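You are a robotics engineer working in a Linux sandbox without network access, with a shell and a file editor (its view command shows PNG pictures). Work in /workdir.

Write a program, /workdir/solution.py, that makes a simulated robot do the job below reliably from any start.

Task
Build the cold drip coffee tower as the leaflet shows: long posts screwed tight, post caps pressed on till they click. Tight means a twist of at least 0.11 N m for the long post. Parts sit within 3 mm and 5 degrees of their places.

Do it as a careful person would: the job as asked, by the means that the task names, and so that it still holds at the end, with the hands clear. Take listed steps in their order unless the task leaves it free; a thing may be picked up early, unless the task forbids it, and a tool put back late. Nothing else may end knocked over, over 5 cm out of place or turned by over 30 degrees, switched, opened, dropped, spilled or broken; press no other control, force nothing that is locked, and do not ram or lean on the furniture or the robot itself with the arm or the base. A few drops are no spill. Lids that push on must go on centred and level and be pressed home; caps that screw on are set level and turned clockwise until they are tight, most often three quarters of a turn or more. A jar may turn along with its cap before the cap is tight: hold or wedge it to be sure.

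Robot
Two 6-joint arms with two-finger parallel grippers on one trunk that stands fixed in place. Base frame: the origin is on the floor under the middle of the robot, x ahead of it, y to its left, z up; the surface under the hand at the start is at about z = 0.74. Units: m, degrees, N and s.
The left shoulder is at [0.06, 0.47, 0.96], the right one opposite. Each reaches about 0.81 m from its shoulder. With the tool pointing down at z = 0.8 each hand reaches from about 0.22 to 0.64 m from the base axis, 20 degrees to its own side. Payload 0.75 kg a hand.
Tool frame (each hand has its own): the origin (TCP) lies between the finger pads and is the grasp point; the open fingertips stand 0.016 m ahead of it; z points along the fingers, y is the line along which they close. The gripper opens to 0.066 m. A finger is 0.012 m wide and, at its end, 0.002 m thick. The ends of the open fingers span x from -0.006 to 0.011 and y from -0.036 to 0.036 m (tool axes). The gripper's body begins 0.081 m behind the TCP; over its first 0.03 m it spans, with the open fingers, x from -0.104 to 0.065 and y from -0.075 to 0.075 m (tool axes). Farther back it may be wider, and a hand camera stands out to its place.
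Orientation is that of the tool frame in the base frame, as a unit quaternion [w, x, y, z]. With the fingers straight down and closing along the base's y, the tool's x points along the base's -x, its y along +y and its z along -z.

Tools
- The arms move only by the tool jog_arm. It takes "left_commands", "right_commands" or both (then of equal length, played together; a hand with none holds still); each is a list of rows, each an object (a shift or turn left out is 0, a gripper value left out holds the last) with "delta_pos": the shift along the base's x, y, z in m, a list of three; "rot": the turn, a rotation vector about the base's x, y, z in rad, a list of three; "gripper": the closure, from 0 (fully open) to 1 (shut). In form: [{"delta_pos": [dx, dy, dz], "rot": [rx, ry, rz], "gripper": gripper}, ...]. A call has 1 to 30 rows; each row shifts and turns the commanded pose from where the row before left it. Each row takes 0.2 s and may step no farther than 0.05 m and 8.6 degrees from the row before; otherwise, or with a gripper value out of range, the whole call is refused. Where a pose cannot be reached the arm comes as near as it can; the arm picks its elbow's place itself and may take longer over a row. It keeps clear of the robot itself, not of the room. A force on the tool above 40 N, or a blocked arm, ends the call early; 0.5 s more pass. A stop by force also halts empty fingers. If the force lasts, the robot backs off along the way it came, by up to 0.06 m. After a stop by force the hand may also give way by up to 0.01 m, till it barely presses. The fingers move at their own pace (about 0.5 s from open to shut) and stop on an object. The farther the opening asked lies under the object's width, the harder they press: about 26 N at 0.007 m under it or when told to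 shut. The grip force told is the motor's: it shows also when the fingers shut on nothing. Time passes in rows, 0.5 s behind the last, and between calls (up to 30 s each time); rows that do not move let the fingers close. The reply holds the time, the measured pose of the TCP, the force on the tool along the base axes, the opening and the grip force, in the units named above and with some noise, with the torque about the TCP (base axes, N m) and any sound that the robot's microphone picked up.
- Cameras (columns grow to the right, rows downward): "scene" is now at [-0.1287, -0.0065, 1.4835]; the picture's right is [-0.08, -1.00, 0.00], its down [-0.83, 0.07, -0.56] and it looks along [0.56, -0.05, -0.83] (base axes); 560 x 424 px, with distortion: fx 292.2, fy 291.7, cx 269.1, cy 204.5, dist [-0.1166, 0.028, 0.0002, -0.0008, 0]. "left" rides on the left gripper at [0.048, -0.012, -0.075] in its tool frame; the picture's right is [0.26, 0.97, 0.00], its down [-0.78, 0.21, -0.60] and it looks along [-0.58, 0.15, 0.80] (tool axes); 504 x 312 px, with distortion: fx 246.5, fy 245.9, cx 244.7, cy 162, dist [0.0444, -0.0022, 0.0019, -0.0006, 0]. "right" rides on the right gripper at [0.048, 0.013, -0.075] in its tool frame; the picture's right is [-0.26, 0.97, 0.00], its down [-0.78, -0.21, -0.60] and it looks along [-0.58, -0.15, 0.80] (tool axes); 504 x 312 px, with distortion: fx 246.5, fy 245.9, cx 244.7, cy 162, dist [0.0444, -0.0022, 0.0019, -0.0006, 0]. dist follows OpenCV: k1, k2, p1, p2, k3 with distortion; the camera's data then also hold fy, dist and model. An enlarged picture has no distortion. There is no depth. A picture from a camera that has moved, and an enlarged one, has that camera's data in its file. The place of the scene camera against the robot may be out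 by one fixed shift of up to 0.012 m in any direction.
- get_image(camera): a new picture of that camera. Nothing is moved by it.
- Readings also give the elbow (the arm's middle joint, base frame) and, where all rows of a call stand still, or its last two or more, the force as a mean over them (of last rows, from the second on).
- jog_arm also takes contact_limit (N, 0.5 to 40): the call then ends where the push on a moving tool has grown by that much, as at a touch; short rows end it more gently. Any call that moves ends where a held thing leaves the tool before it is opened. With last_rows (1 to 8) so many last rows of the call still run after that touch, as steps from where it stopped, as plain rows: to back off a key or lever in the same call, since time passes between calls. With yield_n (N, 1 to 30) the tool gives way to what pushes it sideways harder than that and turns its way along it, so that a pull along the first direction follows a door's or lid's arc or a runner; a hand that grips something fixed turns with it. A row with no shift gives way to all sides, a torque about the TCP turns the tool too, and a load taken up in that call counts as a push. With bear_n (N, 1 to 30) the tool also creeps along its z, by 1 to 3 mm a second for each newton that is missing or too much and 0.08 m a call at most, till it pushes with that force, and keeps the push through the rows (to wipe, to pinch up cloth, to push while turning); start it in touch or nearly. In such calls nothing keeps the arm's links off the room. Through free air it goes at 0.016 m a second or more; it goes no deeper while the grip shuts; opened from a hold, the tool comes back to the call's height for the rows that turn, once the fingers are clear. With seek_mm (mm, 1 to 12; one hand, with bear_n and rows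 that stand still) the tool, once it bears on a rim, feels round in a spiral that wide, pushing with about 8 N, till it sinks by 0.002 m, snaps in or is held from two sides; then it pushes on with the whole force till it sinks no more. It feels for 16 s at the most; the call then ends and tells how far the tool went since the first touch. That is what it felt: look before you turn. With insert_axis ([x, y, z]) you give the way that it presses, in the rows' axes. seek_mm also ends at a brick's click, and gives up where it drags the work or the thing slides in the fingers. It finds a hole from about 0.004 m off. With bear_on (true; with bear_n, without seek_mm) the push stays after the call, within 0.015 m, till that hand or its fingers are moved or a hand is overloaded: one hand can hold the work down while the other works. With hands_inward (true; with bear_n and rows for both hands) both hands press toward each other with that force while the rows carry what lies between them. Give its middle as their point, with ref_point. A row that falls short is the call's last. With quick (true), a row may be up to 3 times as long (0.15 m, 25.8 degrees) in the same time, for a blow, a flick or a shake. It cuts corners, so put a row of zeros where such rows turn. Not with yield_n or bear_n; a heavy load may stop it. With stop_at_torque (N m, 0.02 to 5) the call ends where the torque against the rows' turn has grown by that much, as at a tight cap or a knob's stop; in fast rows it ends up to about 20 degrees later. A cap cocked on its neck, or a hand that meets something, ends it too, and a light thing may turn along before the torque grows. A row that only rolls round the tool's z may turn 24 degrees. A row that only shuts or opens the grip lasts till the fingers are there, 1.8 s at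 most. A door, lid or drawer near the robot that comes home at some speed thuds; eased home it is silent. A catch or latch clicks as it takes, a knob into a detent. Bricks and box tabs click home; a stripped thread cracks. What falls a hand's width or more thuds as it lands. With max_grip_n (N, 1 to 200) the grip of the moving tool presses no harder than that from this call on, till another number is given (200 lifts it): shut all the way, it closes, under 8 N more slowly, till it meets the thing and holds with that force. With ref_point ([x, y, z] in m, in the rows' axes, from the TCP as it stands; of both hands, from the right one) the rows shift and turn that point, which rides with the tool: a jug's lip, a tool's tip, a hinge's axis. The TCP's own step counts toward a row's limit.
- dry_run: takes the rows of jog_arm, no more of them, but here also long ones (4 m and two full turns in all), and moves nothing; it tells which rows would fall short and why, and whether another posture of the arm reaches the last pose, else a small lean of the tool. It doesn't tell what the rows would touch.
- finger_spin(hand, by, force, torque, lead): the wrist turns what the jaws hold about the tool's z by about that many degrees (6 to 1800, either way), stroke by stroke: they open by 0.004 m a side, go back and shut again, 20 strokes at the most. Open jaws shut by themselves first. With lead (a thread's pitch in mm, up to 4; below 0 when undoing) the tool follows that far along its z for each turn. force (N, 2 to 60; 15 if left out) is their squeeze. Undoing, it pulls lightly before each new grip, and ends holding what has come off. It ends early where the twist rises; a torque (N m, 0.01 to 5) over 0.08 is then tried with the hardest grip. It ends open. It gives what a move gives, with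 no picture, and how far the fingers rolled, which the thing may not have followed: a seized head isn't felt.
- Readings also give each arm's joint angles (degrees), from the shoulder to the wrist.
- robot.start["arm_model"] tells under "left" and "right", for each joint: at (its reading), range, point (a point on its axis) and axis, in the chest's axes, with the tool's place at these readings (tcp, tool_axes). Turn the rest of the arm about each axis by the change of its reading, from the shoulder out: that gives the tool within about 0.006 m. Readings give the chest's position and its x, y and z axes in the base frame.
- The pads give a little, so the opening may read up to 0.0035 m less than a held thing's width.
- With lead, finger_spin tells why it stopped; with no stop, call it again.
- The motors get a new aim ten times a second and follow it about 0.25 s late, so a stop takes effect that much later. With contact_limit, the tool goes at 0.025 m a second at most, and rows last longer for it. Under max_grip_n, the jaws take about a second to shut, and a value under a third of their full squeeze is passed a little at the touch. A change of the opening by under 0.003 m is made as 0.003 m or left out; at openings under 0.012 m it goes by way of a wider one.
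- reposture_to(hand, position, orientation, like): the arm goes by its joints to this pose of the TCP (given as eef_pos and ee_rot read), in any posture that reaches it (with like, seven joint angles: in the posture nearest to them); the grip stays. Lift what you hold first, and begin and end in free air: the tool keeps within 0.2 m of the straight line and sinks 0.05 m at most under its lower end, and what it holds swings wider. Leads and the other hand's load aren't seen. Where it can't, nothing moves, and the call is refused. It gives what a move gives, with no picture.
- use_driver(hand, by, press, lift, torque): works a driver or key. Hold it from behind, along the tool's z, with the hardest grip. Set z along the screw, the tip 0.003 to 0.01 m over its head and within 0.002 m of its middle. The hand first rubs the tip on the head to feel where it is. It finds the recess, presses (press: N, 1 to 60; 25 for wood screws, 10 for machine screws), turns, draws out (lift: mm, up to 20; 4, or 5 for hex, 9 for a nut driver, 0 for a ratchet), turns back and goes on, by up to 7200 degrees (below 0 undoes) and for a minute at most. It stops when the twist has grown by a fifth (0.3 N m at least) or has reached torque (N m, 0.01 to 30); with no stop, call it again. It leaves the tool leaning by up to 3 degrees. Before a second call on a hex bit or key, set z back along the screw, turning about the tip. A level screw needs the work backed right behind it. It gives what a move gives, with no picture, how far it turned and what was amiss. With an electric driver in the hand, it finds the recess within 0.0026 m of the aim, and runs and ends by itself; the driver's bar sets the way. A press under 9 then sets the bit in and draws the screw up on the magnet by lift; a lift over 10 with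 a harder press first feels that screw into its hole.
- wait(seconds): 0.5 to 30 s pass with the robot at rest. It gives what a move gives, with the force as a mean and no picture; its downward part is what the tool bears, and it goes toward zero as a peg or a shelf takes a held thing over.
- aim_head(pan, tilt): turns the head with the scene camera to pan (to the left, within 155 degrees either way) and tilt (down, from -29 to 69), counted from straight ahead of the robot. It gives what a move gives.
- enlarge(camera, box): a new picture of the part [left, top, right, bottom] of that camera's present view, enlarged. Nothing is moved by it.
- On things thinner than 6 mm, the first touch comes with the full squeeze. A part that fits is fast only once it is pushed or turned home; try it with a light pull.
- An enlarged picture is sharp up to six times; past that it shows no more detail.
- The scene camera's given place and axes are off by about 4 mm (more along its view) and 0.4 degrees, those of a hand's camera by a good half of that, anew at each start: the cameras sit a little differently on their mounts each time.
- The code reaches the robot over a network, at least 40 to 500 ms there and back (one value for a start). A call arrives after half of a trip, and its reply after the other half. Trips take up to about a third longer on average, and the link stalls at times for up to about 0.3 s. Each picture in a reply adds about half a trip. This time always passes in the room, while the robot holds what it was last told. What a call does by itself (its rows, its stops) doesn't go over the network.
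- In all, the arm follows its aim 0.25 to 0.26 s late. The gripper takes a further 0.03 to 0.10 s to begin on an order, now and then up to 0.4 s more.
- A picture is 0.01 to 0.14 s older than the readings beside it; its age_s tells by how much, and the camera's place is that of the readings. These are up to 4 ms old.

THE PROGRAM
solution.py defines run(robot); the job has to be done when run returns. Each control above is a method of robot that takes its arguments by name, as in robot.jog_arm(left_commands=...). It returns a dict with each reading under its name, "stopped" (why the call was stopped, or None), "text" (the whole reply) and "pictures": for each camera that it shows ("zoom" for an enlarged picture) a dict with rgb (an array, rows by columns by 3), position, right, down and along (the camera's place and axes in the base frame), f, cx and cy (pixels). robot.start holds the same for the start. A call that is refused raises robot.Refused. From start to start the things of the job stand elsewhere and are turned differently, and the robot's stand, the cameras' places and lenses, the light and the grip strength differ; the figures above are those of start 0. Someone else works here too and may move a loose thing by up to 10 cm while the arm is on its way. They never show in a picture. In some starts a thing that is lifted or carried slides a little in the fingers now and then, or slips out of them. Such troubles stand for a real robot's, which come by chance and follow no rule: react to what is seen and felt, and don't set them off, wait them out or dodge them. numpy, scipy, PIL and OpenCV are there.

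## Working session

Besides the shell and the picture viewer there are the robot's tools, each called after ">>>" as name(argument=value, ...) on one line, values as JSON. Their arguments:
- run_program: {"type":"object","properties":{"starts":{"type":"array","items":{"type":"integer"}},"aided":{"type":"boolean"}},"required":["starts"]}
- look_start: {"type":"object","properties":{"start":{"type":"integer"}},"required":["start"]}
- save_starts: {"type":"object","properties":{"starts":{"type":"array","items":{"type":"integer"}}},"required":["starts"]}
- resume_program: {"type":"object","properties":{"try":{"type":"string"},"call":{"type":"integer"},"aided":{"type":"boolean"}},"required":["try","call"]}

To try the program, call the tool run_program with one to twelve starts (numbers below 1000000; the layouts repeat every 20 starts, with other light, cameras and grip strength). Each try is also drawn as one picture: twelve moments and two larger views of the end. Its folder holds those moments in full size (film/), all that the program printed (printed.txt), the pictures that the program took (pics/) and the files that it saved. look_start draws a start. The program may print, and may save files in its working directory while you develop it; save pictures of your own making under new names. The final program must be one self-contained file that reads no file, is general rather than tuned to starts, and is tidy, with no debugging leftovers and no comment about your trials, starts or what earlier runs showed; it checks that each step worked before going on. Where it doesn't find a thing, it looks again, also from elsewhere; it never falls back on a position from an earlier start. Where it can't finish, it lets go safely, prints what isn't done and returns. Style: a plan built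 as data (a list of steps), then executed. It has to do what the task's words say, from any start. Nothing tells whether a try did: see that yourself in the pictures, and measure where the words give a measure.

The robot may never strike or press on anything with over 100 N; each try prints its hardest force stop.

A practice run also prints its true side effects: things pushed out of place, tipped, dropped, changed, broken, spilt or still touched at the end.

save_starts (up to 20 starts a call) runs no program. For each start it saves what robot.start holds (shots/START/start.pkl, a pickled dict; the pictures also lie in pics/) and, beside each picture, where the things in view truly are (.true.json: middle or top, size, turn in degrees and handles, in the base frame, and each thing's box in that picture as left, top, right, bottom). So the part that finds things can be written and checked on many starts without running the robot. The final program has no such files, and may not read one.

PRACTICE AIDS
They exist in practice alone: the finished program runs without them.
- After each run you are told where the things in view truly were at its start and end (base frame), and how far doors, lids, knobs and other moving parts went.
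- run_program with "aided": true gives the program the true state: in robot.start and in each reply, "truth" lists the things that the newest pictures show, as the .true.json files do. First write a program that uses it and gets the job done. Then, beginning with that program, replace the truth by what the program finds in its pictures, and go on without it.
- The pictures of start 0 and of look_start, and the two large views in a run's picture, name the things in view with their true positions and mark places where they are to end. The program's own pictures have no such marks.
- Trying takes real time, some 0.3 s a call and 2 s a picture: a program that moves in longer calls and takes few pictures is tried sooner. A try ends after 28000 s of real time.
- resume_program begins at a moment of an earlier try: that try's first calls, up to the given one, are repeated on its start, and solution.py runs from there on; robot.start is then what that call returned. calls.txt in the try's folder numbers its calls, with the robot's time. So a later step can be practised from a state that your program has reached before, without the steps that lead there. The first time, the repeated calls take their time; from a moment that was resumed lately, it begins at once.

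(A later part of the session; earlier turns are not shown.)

>>> run_program(starts=[0,1,2,4,6,9], aided=true)

```text
start 0: the program ran to its end; ended at 1332 s after 770 calls; force stops 0; side effects: none; picture: runs/015_start0/film.png
truly, at the start (base frame, m): drip tower base middle [0.418, -0.008, 0.765], turned -91.0 degrees; small carafe middle [0.274, 0.172, 0.781], turned -13.0 degrees; short post middle [0.465, -0.179, 0.794], turned -91.0 degrees; tower shelf middle [0.406, 0.37, 0.753], turned 125.0 degrees; short post middle [0.464, -0.239, 0.794], turned -91.0 degrees; tower shelf middle [0.332, -0.369, 0.754], turned -39.0 degrees; filter cup middle [0.372, 0.233, 0.776], turned -91.0 degrees; stem filter middle [0.255, 0.281, 0.779], turned 75.0 degrees; water cup middle [0.39, -0.161, 0.784], turned -20.0 degrees; wooden lid middle [0.329, -0.251, 0.762], turned -91.0 degrees; long post middle [0.471, 0.161, 0.806], turned -91.0 degrees; post cap middle [0.506, -0.016, 0.757], turned 38.0 degrees; long post middle [0.472, 0.221, 0.806], turned -91.0 degrees; post cap middle [0.289, 0.1, 0.757], turned -165.0 degrees; grey drying mat middle [0.373, -0.007, 0.749], turned -91.0 degrees; coffee tower leaflet middle [0.634, 0.022, 0.873], turned -90.0 degrees
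truly, at the end (base frame, m): drip tower base middle [0.413, -0.006, 0.765], turned -89.0 degrees; small carafe middle [0.414, -0.007, 0.798], turned 32.0 degrees; short post middle [0.414, -0.076, 0.918], turned -60.0 degrees; tower shelf middle [0.414, -0.006, 0.948], turned -90.0 degrees; short post middle [0.413, 0.064, 0.918], turned -106.0 degrees; tower shelf middle [0.413, -0.006, 0.866], turned 90.0 degrees; filter cup middle [0.413, -0.006, 0.88], turned 164.0 degrees; stem filter middle [0.414, -0.007, 0.887], turned 120.0 degrees; water cup middle [0.414, -0.005, 0.97], turned 5.0 degrees; wooden lid middle [0.414, -0.005, 1.013], turned -151.0 degrees; long post middle [0.413, 0.064, 0.829], turned -91.0 degrees; post cap middle [0.413, 0.064, 0.964], turned 127.0 degrees; long post middle [0.414, -0.076, 0.829], turned -165.0 degrees; post cap middle [0.414, -0.076, 0.964], turned -165.0 degrees
The tower is built.

start 1: the program ran to its end; ended at 1262 s after 852 calls; force stops 0; side effects: none; picture: runs/015_start1/film.png
truly, at the start (base frame, m): drip tower base middle [0.456, -0.021, 0.765], turned -92.0 degrees; small carafe middle [0.412, 0.141, 0.781], turned -25.0 degrees; short post middle [0.499, -0.193, 0.794], turned -92.0 degrees; tower shelf middle [0.371, 0.318, 0.754], turned 165.0 degrees; short post middle [0.497, -0.253, 0.794], turned -92.0 degrees; tower shelf middle [0.399, -0.348, 0.754], turned -2.0 degrees; filter cup middle [0.514, 0.327, 0.776], turned -34.0 degrees; stem filter middle [0.33, 0.09, 0.779], turned 6.0 degrees; water cup middle [0.302, -0.158, 0.784], turned -38.0 degrees; wooden lid middle [0.362, -0.263, 0.762], turned -92.0 degrees; long post middle [0.511, 0.147, 0.806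], turned -92.0 degrees; post cap middle [0.278, -0.089, 0.757], turned 44.0 degrees; long post middle [0.514, 0.207, 0.806], turned -92.0 degrees; post cap middle [0.443, -0.192, 0.757], turned -156.0 degrees; grey drying mat middle [0.411, -0.02, 0.749], turned -92.0 degrees; coffee tower leaflet middle [0.675, -0.137, 0.873], turned -91.0 degrees
truly, at the end (base frame, m): drip tower base middle [0.447, -0.021, 0.765], turned -91.0 degrees; small carafe middle [0.447, -0.021, 0.798], turned -25.0 degrees; short post middle [0.445, -0.091, 0.918], turned -78.0 degrees; tower shelf middle [0.447, -0.021, 0.948], turned -91.0 degrees; short post middle [0.449, 0.049, 0.918], turned -109.0 degrees; tower shelf middle [0.447, -0.021, 0.866], turned 89.0 degrees; filter cup middle [0.448, -0.021, 0.88], turned 130.0 degrees; stem filter middle [0.448, -0.021, 0.887], turned -12.0 degrees; water cup middle [0.446, -0.021, 0.97], turned -88.0 degrees; wooden lid middle [0.446, -0.02, 1.013], turned -18.0 degrees; long post middle [0.448, 0.049, 0.829], turned -105.0 degrees; post cap middle [0.449, 0.049, 0.964], turned 43.0 degrees; long post middle [0.445, -0.091, 0.829], turned -116.0 degrees; post cap middle [0.445, -0.091, 0.964], turned -172.0 degrees
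put on: first long post: the long post does not go into its place
put on: filter cup: the filter cup is not where it was
The tower is built.

start 2: the program ran to its end; ended at 1330 s after 687 calls; force stops 0; side effects: tower sieve on the floor; picture: runs/015_start2/film.png
truly, at the start (base frame, m): drip tower base middle [0.464, 0.016, 0.765], turned -89.0 degrees; small carafe middle [0.3, 0.027, 0.781], turned -81.0 degrees; short post middle [0.518, -0.153, 0.794], turned -89.0 degrees; tower shelf middle [0.361, 0.392, 0.753], turned -137.0 degrees; short post middle [0.52, -0.213, 0.794], turned -89.0 degrees; tower shelf middle [0.493, -0.328, 0.754], turned -68.0 degrees; filter cup middle [0.429, 0.178, 0.776], turned -175.0 degrees; stem filter middle [0.605, 0.348, 0.752], turned 98.0 degrees; water cup middle [0.338, -0.061, 0.784], turned 97.0 degrees; wooden lid middle [0.437, -0.16, 0.762], turned -29.0 degrees; long post middle [0.51, 0.187, 0.806], turned -89.0 degrees; post cap middle [0.371, -0.158, 0.757], turned -48.0 degrees; long post middle [0.508, 0.247, 0.806], turned -89.0 degrees; post cap middle [0.466, 0.251, 0.757], turned 18.0 degrees; grey drying mat middle [0.419, 0.015, 0.749], turned -89.0 degrees; coffee tower leaflet middle [0.7, -0.04, 0.873], turned -87.0 degrees
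truly, at the end (base frame, m): drip tower base middle [0.454, 0.015, 0.765], turned -90.0 degrees; small carafe middle [0.455, 0.016, 0.798], turned -67.0 degrees; short post middle [0.518, -0.153, 0.794], turned -89.0 degrees; tower shelf middle [0.454, 0.015, 0.866], turned -90.0 degrees; short post middle [0.52, -0.213, 0.794], turned -89.0 degrees; tower shelf middle [0.493, -0.328, 0.754], turned -68.0 degrees; filter cup middle [0.453, 0.015, 0.88], turned -176.0 degrees; stem filter middle [0.283, 0.08, 0.012], turned 150.0 degrees; water cup middle [0.33, 0.07, 0.784], turned 98.0 degrees; wooden lid middle [0.437, -0.16, 0.762], turned -29.0 degrees; long post middle [0.455, 0.085, 0.829], turned -105.0 degrees; post cap middle [0.371, -0.158, 0.757], turned -48.0 degrees; long post middle [0.454, -0.055, 0.829], turned -106.0 degrees; post cap middle [0.466, 0.251, 0.757], turned 18.0 degrees
put on: stem filter: no stem filter is in sight
put on: stem filter: no stem filter is in sight
put on: stem filter: no stem filter is in sight
put on: stem filter: no stem filter is in sight
put on: stem filter: no stem filter is in sight
put on: stem filter: no stem filter is in sight
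Not done: put on: stem filter; put on: first short post; put on: second short post; put on: upper shelf; put on: first cap; press home: first cap; put on: second cap; press home: second cap; put on: water cup; put on: lid; inspect: tower

start 4: the program ran to its end; ended at 972 s after 780 calls; force stops 0; side effects: none; picture: runs/015_start4/film.png
truly, at the start (base frame, m): drip tower base middle [0.459, -0.039, 0.765], turned -89.0 degrees; small carafe middle [0.306, 0.076, 0.781], turned -73.0 degrees; short post middle [0.513, -0.207, 0.794], turned -89.0 degrees; tower shelf middle [0.389, 0.252, 0.754], turned -84.0 degrees; short post middle [0.515, -0.267, 0.794], turned -89.0 degrees; tower shelf middle [0.392, -0.422, 0.753], turned 45.0 degrees; filter cup middle [0.418, 0.119, 0.776], turned -99.0 degrees; stem filter middle [0.343, -0.094, 0.779], turned -36.0 degrees; water cup middle [0.351, -0.167, 0.784], turned -22.0 degrees; wooden lid middle [0.38, -0.286, 0.762], turned -89.0 degrees; long post middle [0.505, 0.133, 0.806], turned -89.0 degrees; post cap middle [0.284, 0.283, 0.757], turned 53.0 degrees; long post middle [0.503, 0.193, 0.806], turned -89.0 degrees; post cap middle [0.472, -0.297, 0.757], turned 7.0 degrees; grey drying mat middle [0.414, -0.04, 0.749], turned -89.0 degrees; coffee tower leaflet middle [0.699, -0.033, 0.873], turned -86.0 degrees
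truly, at the end (base frame, m): drip tower base middle [0.44, -0.021, 0.765], turned -85.0 degrees; small carafe middle [0.44, -0.02, 0.798], turned -81.0 degrees; short post middle [0.435, 0.049, 0.918], turned -36.0 degrees; tower shelf middle [0.441, -0.02, 0.948], turned -85.0 degrees; short post middle [0.446, -0.091, 0.918], turned -69.0 degrees; tower shelf middle [0.44, -0.02, 0.866], turned -85.0 degrees; filter cup middle [0.439, -0.021, 0.88], turned -93.0 degrees; stem filter middle [0.44, -0.02, 0.887], turned -76.0 degrees; water cup middle [0.441, -0.021, 0.97], turned -59.0 degrees; wooden lid middle [0.44, -0.022, 1.013], turned -143.0 degrees; long post middle [0.446, -0.091, 0.829], turned -103.0 degrees; post cap middle [0.435, 0.049, 0.964], turned -48.0 degrees; long post middle [0.434, 0.049, 0.829], turned -99.0 degrees; post cap middle [0.446, -0.091, 0.964], turned 29.0 degrees
The tower is built.

start 6: the program ran to its end; ended at 775 s after 349 calls; force stops 0; side effects: none; picture: runs/015_start6/film.png
truly, at the start (base frame, m): drip tower base middle [0.421, -0.185, 0.765], turned -89.0 degrees; small carafe middle [0.283, -0.015, 0.781], turned -53.0 degrees; short post middle [0.472, -0.354, 0.794], turned -89.0 degrees; tower shelf middle [0.395, 0.181, 0.754], turned -14.0 degrees; short post middle [0.473, -0.414, 0.794], turned -89.0 degrees; tower shelf middle [0.443, -0.523, 0.754], turned -25.0 degrees; filter cup middle [0.387, 0.037, 0.776], turned 61.0 degrees; stem filter middle [0.312, -0.092, 0.779], turned 71.0 degrees; water cup middle [0.265, -0.414, 0.784], turned 133.0 degrees; wooden lid middle [0.402, -0.364, 0.762], turned -152.0 degrees; long post middle [0.469, -0.014, 0.806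], turned -89.0 degrees; post cap middle [0.264, -0.278, 0.757], turned -135.0 degrees; long post middle [0.468, 0.046, 0.806], turned -89.0 degrees; post cap middle [0.295, -0.193, 0.757], turned -69.0 degrees; grey drying mat middle [0.376, -0.185, 0.749], turned -89.0 degrees; coffee tower leaflet middle [0.638, -0.198, 0.873], turned -89.0 degrees
truly, at the end (base frame, m): drip tower base middle [0.418, -0.185, 0.765], turned -88.0 degrees; small carafe middle [0.283, -0.015, 0.781], turned -53.0 degrees; short post middle [0.472, -0.354, 0.794], turned -89.0 degrees; tower shelf middle [0.395, 0.181, 0.754], turned -14.0 degrees; short post middle [0.473, -0.414, 0.794], turned -89.0 degrees; tower shelf middle [0.443, -0.523, 0.754], turned -25.0 degrees; filter cup middle [0.387, 0.037, 0.776], turned 61.0 degrees; stem filter middle [0.312, -0.092, 0.779], turned 71.0 degrees; water cup middle [0.265, -0.414, 0.784], turned 133.0 degrees; wooden lid middle [0.402, -0.364, 0.762], turned -152.0 degrees; long post middle [0.415, -0.116, 0.829], turned -102.0 degrees; post cap middle [0.264, -0.278, 0.757], turned -135.0 degrees; long post middle [0.492, -0.268, 0.774], turned -105.0 degrees; post cap middle [0.295, -0.193, 0.757], turned -69.0 degrees
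put on: second long post: the long post does not sit in its place
put on: second long post: the long post is not where it was
put on: second long post: no long post is in sight
put on: second long post: no long post is in sight
put on: second long post: no long post is in sight
put on: second long post: no long post is in sight
Not done: put on: second long post; screw tight: second long post; put on: carafe; put on: lower shelf; put on: filter cup; put on: stem filter; put on: first short post; put on: second short post; put on: upper shelf; put on: first cap; press home: first cap; put on: second cap; press home: second cap; put on: water cup; put on: lid; inspect: tower

start 9: the program ran to its end; ended at 1073 s after 742 calls; force stops 0; side effects: none; picture: runs/015_start9/film.png
truly, at the start (base frame, m): drip tower base middle [0.443, -0.035, 0.765], turned -90.0 degrees; small carafe middle [0.305, 0.065, 0.781], turned -114.0 degrees; short post middle [0.494, -0.205, 0.794], turned -90.0 degrees; tower shelf middle [0.447, 0.339, 0.754], turned 100.0 degrees; short post middle [0.495, -0.265, 0.794], turned -90.0 degrees; tower shelf middle [0.423, -0.394, 0.754], turned 178.0 degrees; filter cup middle [0.308, 0.155, 0.776], turned 100.0 degrees; stem filter middle [0.406, 0.145, 0.779], turned 5.0 degrees; water cup middle [0.439, -0.29, 0.784], turned 0.0 degrees; wooden lid middle [0.382, -0.205, 0.762], turned 140.0 degrees; long post middle [0.491, 0.135, 0.806], turned -90.0 degrees; post cap middle [0.381, 0.189, 0.757], turned 108.0 degrees; long post middle [0.491, 0.195, 0.806], turned -90.0 degrees; post cap middle [0.327, 0.265, 0.757], turned -146.0 degrees; grey drying mat middle [0.398, -0.036, 0.749], turned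 -90.0 degrees; coffee tower leaflet middle [0.7, 0.074, 0.873], turned -98.0 degrees
truly, at the end (base frame, m): drip tower base middle [0.433, -0.035, 0.765], turned -91.0 degrees; small carafe middle [0.432, -0.036, 0.798], turned -130.0 degrees; short post middle [0.434, 0.035, 0.918], turned -119.0 degrees; tower shelf middle [0.433, -0.035, 0.948], turned -90.0 degrees; short post middle [0.433, -0.105, 0.918], turned -76.0 degrees; tower shelf middle [0.433, -0.035, 0.866], turned -90.0 degrees; filter cup middle [0.432, -0.035, 0.88], turned 113.0 degrees; stem filter middle [0.431, -0.035, 0.887], turned 50.0 degrees; water cup middle [0.433, -0.035, 0.97], turned 59.0 degrees; wooden lid middle [0.432, -0.034, 1.013], turned 95.0 degrees; long post middle [0.432, -0.105, 0.829], turned -89.0 degrees; post cap middle [0.434, 0.035, 0.964], turned 168.0 degrees; long post middle [0.434, 0.035, 0.829], turned -102.0 degrees; post cap middle [0.433, -0.106, 0.964], turned 92.0 degrees
The tower is built.
```

View /workdir/runs/015_start0/film.png

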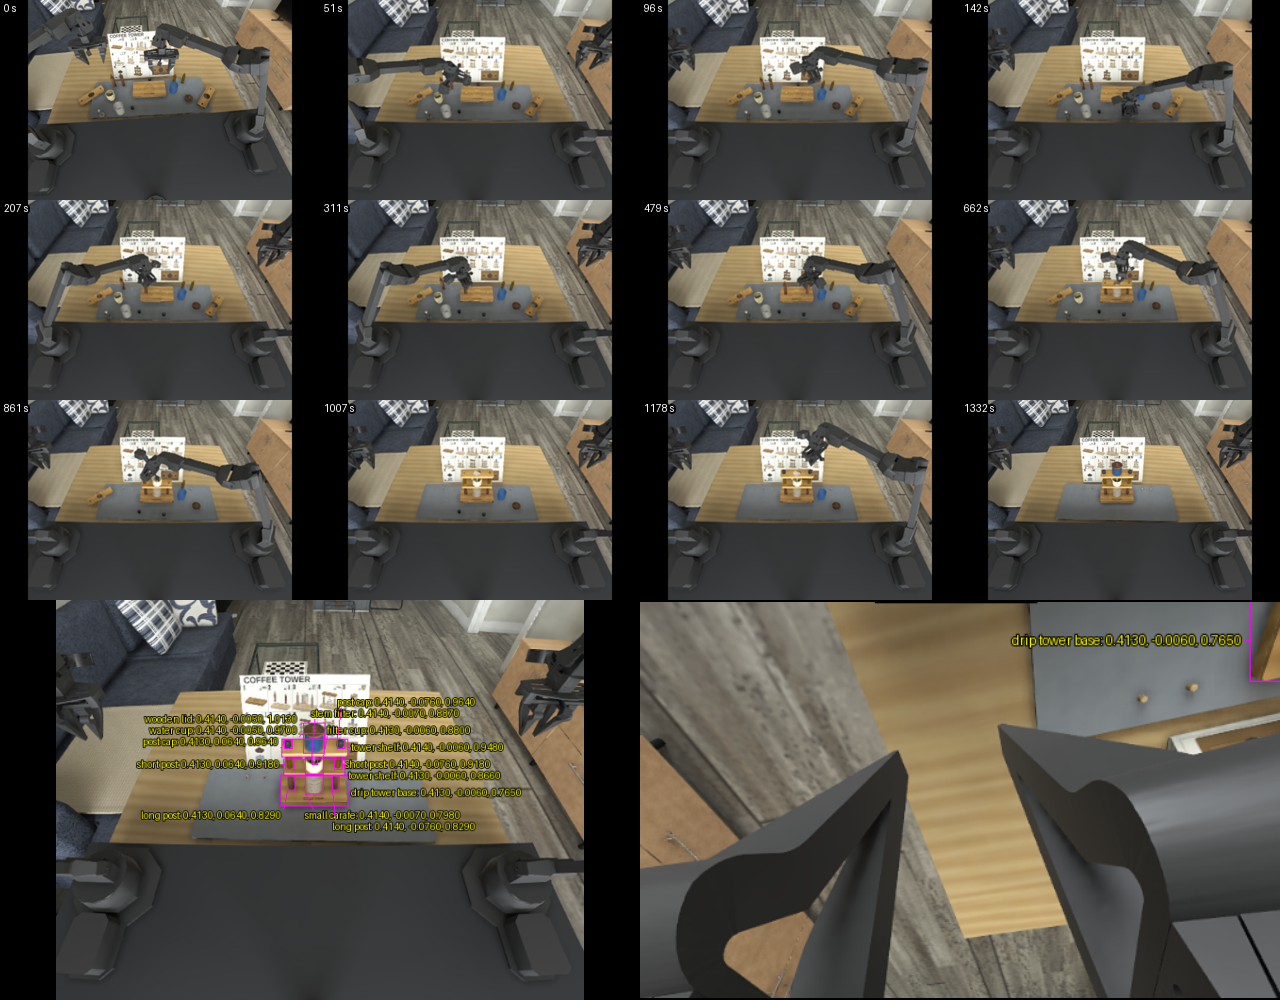

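```bash
cd /workdir; for s in 0 1 4 9; do grep "\] press\|heard" runs/015_start$s/log.txt | sed 's/est-true.*//; s/cap true \[[^]]*\]//; s/yaw.*//; s/CALL.*heard/heard/' | cut -c1-90 | tr '\n' ';' ; echo; done; awk '/STEP put on: second long post/{f=1} f' runs/015_start6/log.txt | cut -c1-230 | sed -n '14,52p'
```

```text
[617 1080] press 4 10 [-0.49  1.92 -0.72] [0.5, -2.1, 9.2]  tilt 3 ;[618 1082] press 7 10 [-0.63  1.72 -0.91] [-0.7, 3.6, 11.4]  tilt 5 ;[619 1083] press 10 10 [-0.25  2.41 -1.52] [-7.5, 9.8, 12.9]  tilt 7 ;[620 1085] heard: snap;[620 1085] press 13 10 [-0.25  1.8  -1.91] [7.7, -8.9, 26.8]  tilt 3 ;[671 1168] press 4 10 [-1.32 -1.06 -1.13] [-5.4, -5.3, 5.9]  tilt 2 ;[672 1169] press 7 10 [ 0.13 -0.21 -1.08] [6.5, 8.8, 16.8]  tilt 1 ;[673 1171] press 10 10 [-0.9  -1.09 -2.08] [-0.4, -0.7, 16.9]  tilt 6 ;[674 1172] press 13 10 [-1.83 -1.79 -2.24] [8.6, 8.5, 26.6]  tilt 7 ;[675 1174] heard: snap;[675 1174] press 16 10 [-1.39 -1.01 -2.77] [7.3, 9.2, 28.6]  tilt 4 ;
[697 1056] press 4 20 [ 0.84 -0.5  -1.24] [2.2, -1.0, 10.4]  tilt 1 ;[698 1057] press 7 20 [-0.09  0.63 -1.55] [8.0, -7.4, 17.3]  tilt 4 ;[699 1058] press 10 20 [-0.49  1.53 -2.06] [7.4, -5.7, 21.2]  tilt 8 ;[700 1060] press 13 20 [-0.83  1.08 -2.12] [8.8, -8.0, 26.0]  tilt 8 ;[701 1061] press 16 20 [-0.91  1.07 -2.22] [9.0, -9.7, 28.6]  tilt 7 ;[702 1063] heard: snap;[702 1063] press 18 20 [-1.56  0.26 -2.81] [0.4, -0.7, 27.2]  tilt 1 ;[754 1132] press 4 10 [-2.24 -2.19 -1.64] [-4.3, -3.4, 5.0]  tilt 4 ;[755 1134] press 7 10 [-1.44 -1.97 -2.65] [9.4, 8.2, 16.5]  tilt 6 ;[756 1135] press 10 10 [-1.37 -1.93 -2.65] [8.1, 6.6, 21.2]  tilt 6 ;[757 1137] heard: snap;[757 1137] press 13 10 [-2.   -1.4  -2.94] [3.2, 4.2, 23.2]  tilt 3 ;
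[624 807] press 4 10 [-1.27  0.26  0.97] [-6.6, 6.9, 6.7]  tilt 4 ;[625 808] press 7 10 [-1.13  0.51  0.15] [3.1, -5.1, 17.7]  tilt 8 ;[626 810] press 10 10 [-1.66  0.84 -0.23] [-6.0, 5.3, 15.4]  tilt 9 ;[627 811] heard: snap;[627 811] press 13 10 [-1.23  0.48 -0.74] [9.9, -13.2, 29.6]  tilt 2 ;[681 868] press 4 10 [ 1.03  0.71 -0.26] [-0.9, -1.8, 10.9]  tilt 0 ;[682 869] press 7 10 [-0.94  0.29 -0.73] [-2.8, -3.6, 12.6]  tilt 3 ;[683 870] heard: snap;[683 870] press 10 10 [-1.1  -0.4  -1.42] [9.2, 8.5, 21.8]  tilt 2 ;
[587 870] press 4 20 [1.56 0.29 0.83] [-1.1, 0.6, 8.2]  tilt 1 ;[588 872] press 7 20 [1.02 0.28 0.32] [3.2, -3.1, 14.8]  tilt 3 ;[589 873] heard: snap;[589 873] press 10 20 [-0.19  0.99 -0.09] [-1.1, 1.5, 16.3]  tilt 1 ;[644 952] press 4 10 [-0.81  0.24 -1.46] [3.7, 3.5, 12.7]  tilt 3 ;[645 954] press 7 10 [-0.39 -0.65 -1.67] [-1.2, -1.2, 14.6]  tilt 6 ;[646 955] press 10 10 [-0.93 -0.39 -1.74] [6.0, 6.5, 23.2]  tilt 6 ;[647 956] heard: snap;[647 956] press 13 10 [-0.97 -0.47 -2.03] [3.0, 4.4, 24.8]  tilt 3 ;
[158 254]   move right 3 q [54 51 54 -9 47 14] dq [-0.05  0.43 -0.69  0.32  0.79 -0.14] dp [-0.1 -0.2 -1.7] w ---++- F [ 1  2 -8] 
[159 254] look right 250 shelf:1.00/91/0.4 *longpo:0.94/52/0.6
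[160 254] look scene 1530 *longpo:0.95/21/1.8
[160 254] picked [ 0.3  -1.63  0.09  0.99 -0.81  1.9 ] 0.0185 long post true [0.468, 0.046, 0.842] tilt 1 yaw -90.0 est-true [ 5.4 -0.5 -0.6] tilt 2.0
[161 259]   move right 16 q [ 45  11 117 -46  42  90] dq [ 0.64 -1.36 -0.21 -0.06  1.36 -0.48] dp [-1.2  1.5 11. ] w -++--+ F [0 3 6] 
[162 259] look right 250 shortp:0.88/98/1.6 lid:0.80/124/0.3 MOVED *longpo:0.87/60/1.0
[163 259] look scene 1146 *base:0.89/224/0.4
[164 262]   move right 7 q [ 45  14 118 -49  39  94] dq [ 0.46  0.03 -0.09  0.02  0.35  0.14] dp [-1.7  2.   0.2] w -++--+ F [2 2 5] 
[165 262] look right 250 *base:1.00/24/2.3 MOVED shortp:0.99/64/3.0 MOVED shortp:0.90/48/3.8 MOVED lid:0.83/164/1.3 MOVED *longpo:0.96/72/1.9
[166 262] look scene 1260 *base:0.99/182/0.4
[167 264]   move right 4 q [ 43  15 116 -45  38  90] dq [-0.18  0.11 -0.05  0.02 -0.36 -0.12] dp [ 1.   0.2 -0.6] w -+-+-- F [-4 -3  1] 
[168 266]   move right 2 q [ 43  15 116 -44  38  90] dq [-0.21 -0.16 -0.17  0.76  0.09 -0.83] dp [ 0.4 -0.4  1.2] w +++--+ F [2 0 3] 
[168 266] aligned [-0.12  0.27 -0.05  0.08  0.09 12.68]
[169 268]   move right 7 q [ 43  16 117 -47  37  93] dq [-0.06 -0.53 -0.21 -0.22  0.52 -0.28] dp [ 2.  -0.6  5.2] w +++--+ F [ 0  0 12] 
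[169 268] stage 1 [ 0.35 -0.44  0.08  2.09  1.91  5.62]
[170 274]   move right 25 q [ 43  16 117 -48  37  94] dq [-0.34 -0.49  0.02 -0.8   0.02  1.19] dp [ 3.3 -2.   4.4] w ++++++ F [ 0 -3  9] 
[170 274] wiggled [ 0.99 -0.07 -0.82  3.53  3.    4.84]
[171 276]   move right 6 q [ 43  17 117 -49  36  95] dq [-0.37 -0.94 -0.14 -1.24  0.21  0.55] dp [ 5.4 -1.6  9. ] w +++--+ F [ 1 -2 15] 
[171 276] stage -5 [ 1.29 -0.61 -0.06  4.98  5.46  3.81]
[172 282]   move right 25 q [ 43  17 117 -49  36  95] dq [-0.69 -0.57 -0.33 -1.04  0.14  0.48] dp [ 6.8 -3.   7. ] w +++++- F [ 3 -2 13] 
[172 282] wiggled [ 1.12 -0.49 -0.43  6.73  5.63  1.83]
[176 288]   move right 9 q [ 49   5 118 -41  47  90] dq [-0.05  0.55 -0.01 -0.13  0.15  0.19] dp [ 0.1 -1.1 -3.5] w +--++- F [ 1  0 -8] 
[177 288] look right 303 *base:0.94/18/1.5 !*longpo:0.40/82/3.1 MOVED shortp:0.90/82/2.0 MOVED shortp:0.90/63/2.0 MOVED lid:0.78/138/1.6
[178 288] look scene 1245 *base:0.92/215/0.3 !*longpo:0.59/21/3.0
[178 288] SETBACK put on: second long post the long post does not sit in its place
[182 295]   move right 15 q [ 54  -3 115 -37  59  87] dq [-0.1   0.22 -0.   -0.27 -0.36  0.06] dp [ 1.5  0.5 -0.9] w +--++- F [ 2  0 -8] 
[182 295] STEP put on: second long post cpu 32
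[183 298]   move right 11 q [  2 -20  99  -2 100   4] dq [ 0.07  0.23 -0.78  0.25  0.26  0.45] dp [1.7 1.2 3. ] w ---++- F [ 2  0 -8] 
[191 298] DOUBT long post 0.4595403 94
[191 298] look scene 1400 mat:0.90/118/2.0 leafle:1.00/49/2.7 base:0.94/219/0.3 shelf:0.99/255/0.2 shelf:0.98/249/0.4 longpo:0.92/84/0.7 !longpo:0.51/98/0.8 MOVED shortp:0.95/97/1.4 MOVED shortp:0.93/98/1.2 waterc:0.93/164/0.1 car
[191 298] SURVEY lost [] tower 2 base [ 420 -188  766] | long po [ 431 -261  836] | carafe [286 -17 783] | shelf [400 179 754] | filter  [391  35 777] | stem fi [315 -94 781] | short p [ 476 -419  794] | short p [ 476 -359  794] |
[191 298] SEATED? second long post [-2.57 -9.73  2.22] 1.7 long post true [0.492, -0.268, 0.774] tilt 118 yaw -105.0 est-true [-61.4   7.5  61.7] tilt 1.7
[191 298] LEG long post right  cost 0.0 grasp lean 0 from [ 432. -260.  777.] [ 30.  23. 101.  -1.  55.  -1.] to [ 422. -258.  775.] [ 30.  23. 101.   0.  56.  -1.]
[192 306]   move right 11 q [32 15 95 -4 68  3] dq [ 0.08 -0.36  0.63 -0.57 -0.44  0.29] dp [-0.7 -1.8 -0.3] w ++---- F [-8 -5  1] 
[194 307] look right 481 base:0.94/79/3.5 !*longpo:0.48/83/3.5 shortp:0.92/25/1.8
[195 307] look scene 1107 !*longpo:0.45/70/2.1
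[195 307] SETBACK put on: second long post the long post is not where it was
[199 315]   move right 14 q [31 12 87 -3 80  2] dq [-0.    0.31  0.1   0.42 -0.09 -0.23] dp [-0.6  1.2 -2.9] w 0--0+0 F [ 1  1 -7] 
[199 315] STEP put on: second long post cpu 36
```

```bash
cd /workdir; ls; wc -l src/*.py dev/*.py; ls runs | tail -20
```

```text
__pycache__
dev
pics
runs
shots
solution.py
src
src_bak_012
start0
   218 src/a_geometry.py
   187 src/b_parts.py
   138 src/c_world.py
   268 src/d_vision.py
   185 src/e_search.py
   267 src/f_planning.py
   217 src/g_motion.py
   315 src/h_skills.py
   372 src/j_plan.py
    34 dev/cal.py
    36 dev/cal2.py
    15 dev/cal3.py
     4 dev/ck.py
     7 dev/ckload.py
    34 dev/common.py
    89 dev/devtools.py
    70 dev/devtools_old.py
    34 dev/dims.py
    12 dev/dog.py
    23 dev/e1.py
    44 dev/e2.py
    20 dev/e3.py
    17 dev/e4.py
    23 dev/fr.py
    12 dev/fr2.py
    63 dev/kin.py
    19 dev/lagfit.py
    28 dev/lagfit2.py
    11 dev/ov.py
    40 dev/profile.py
    11 dev/reach.py
    36 dev/replay0.py
    35 dev/rings.py
     8 dev/sheet.py
     5 dev/sub.py
    15 dev/t1.py
    16 dev/t10.py
    21 dev/t2.py
    15 dev/t3.py
    36 dev/t4.py
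    15 dev/t5.py
    56 dev/t6.py
    11 dev/t7.py
     5 dev/t8.py
    15 dev/t9.py
   107 dev/vis0.py
     0 dev/x0.py
    57 dev/x1.py
    35 dev/x2.py
    14 dev/x3.py
     9 dev/x4.py
  3324 total
013_start2
013_start3
013_start4
013_start5
013_start6
013_start7
013_start8
013_start9
014_start0
014_start2
014_start3
014_start5
014_start7
014_start8
015_start0
015_start1
015_start2
015_start4
015_start6
015_start9
```

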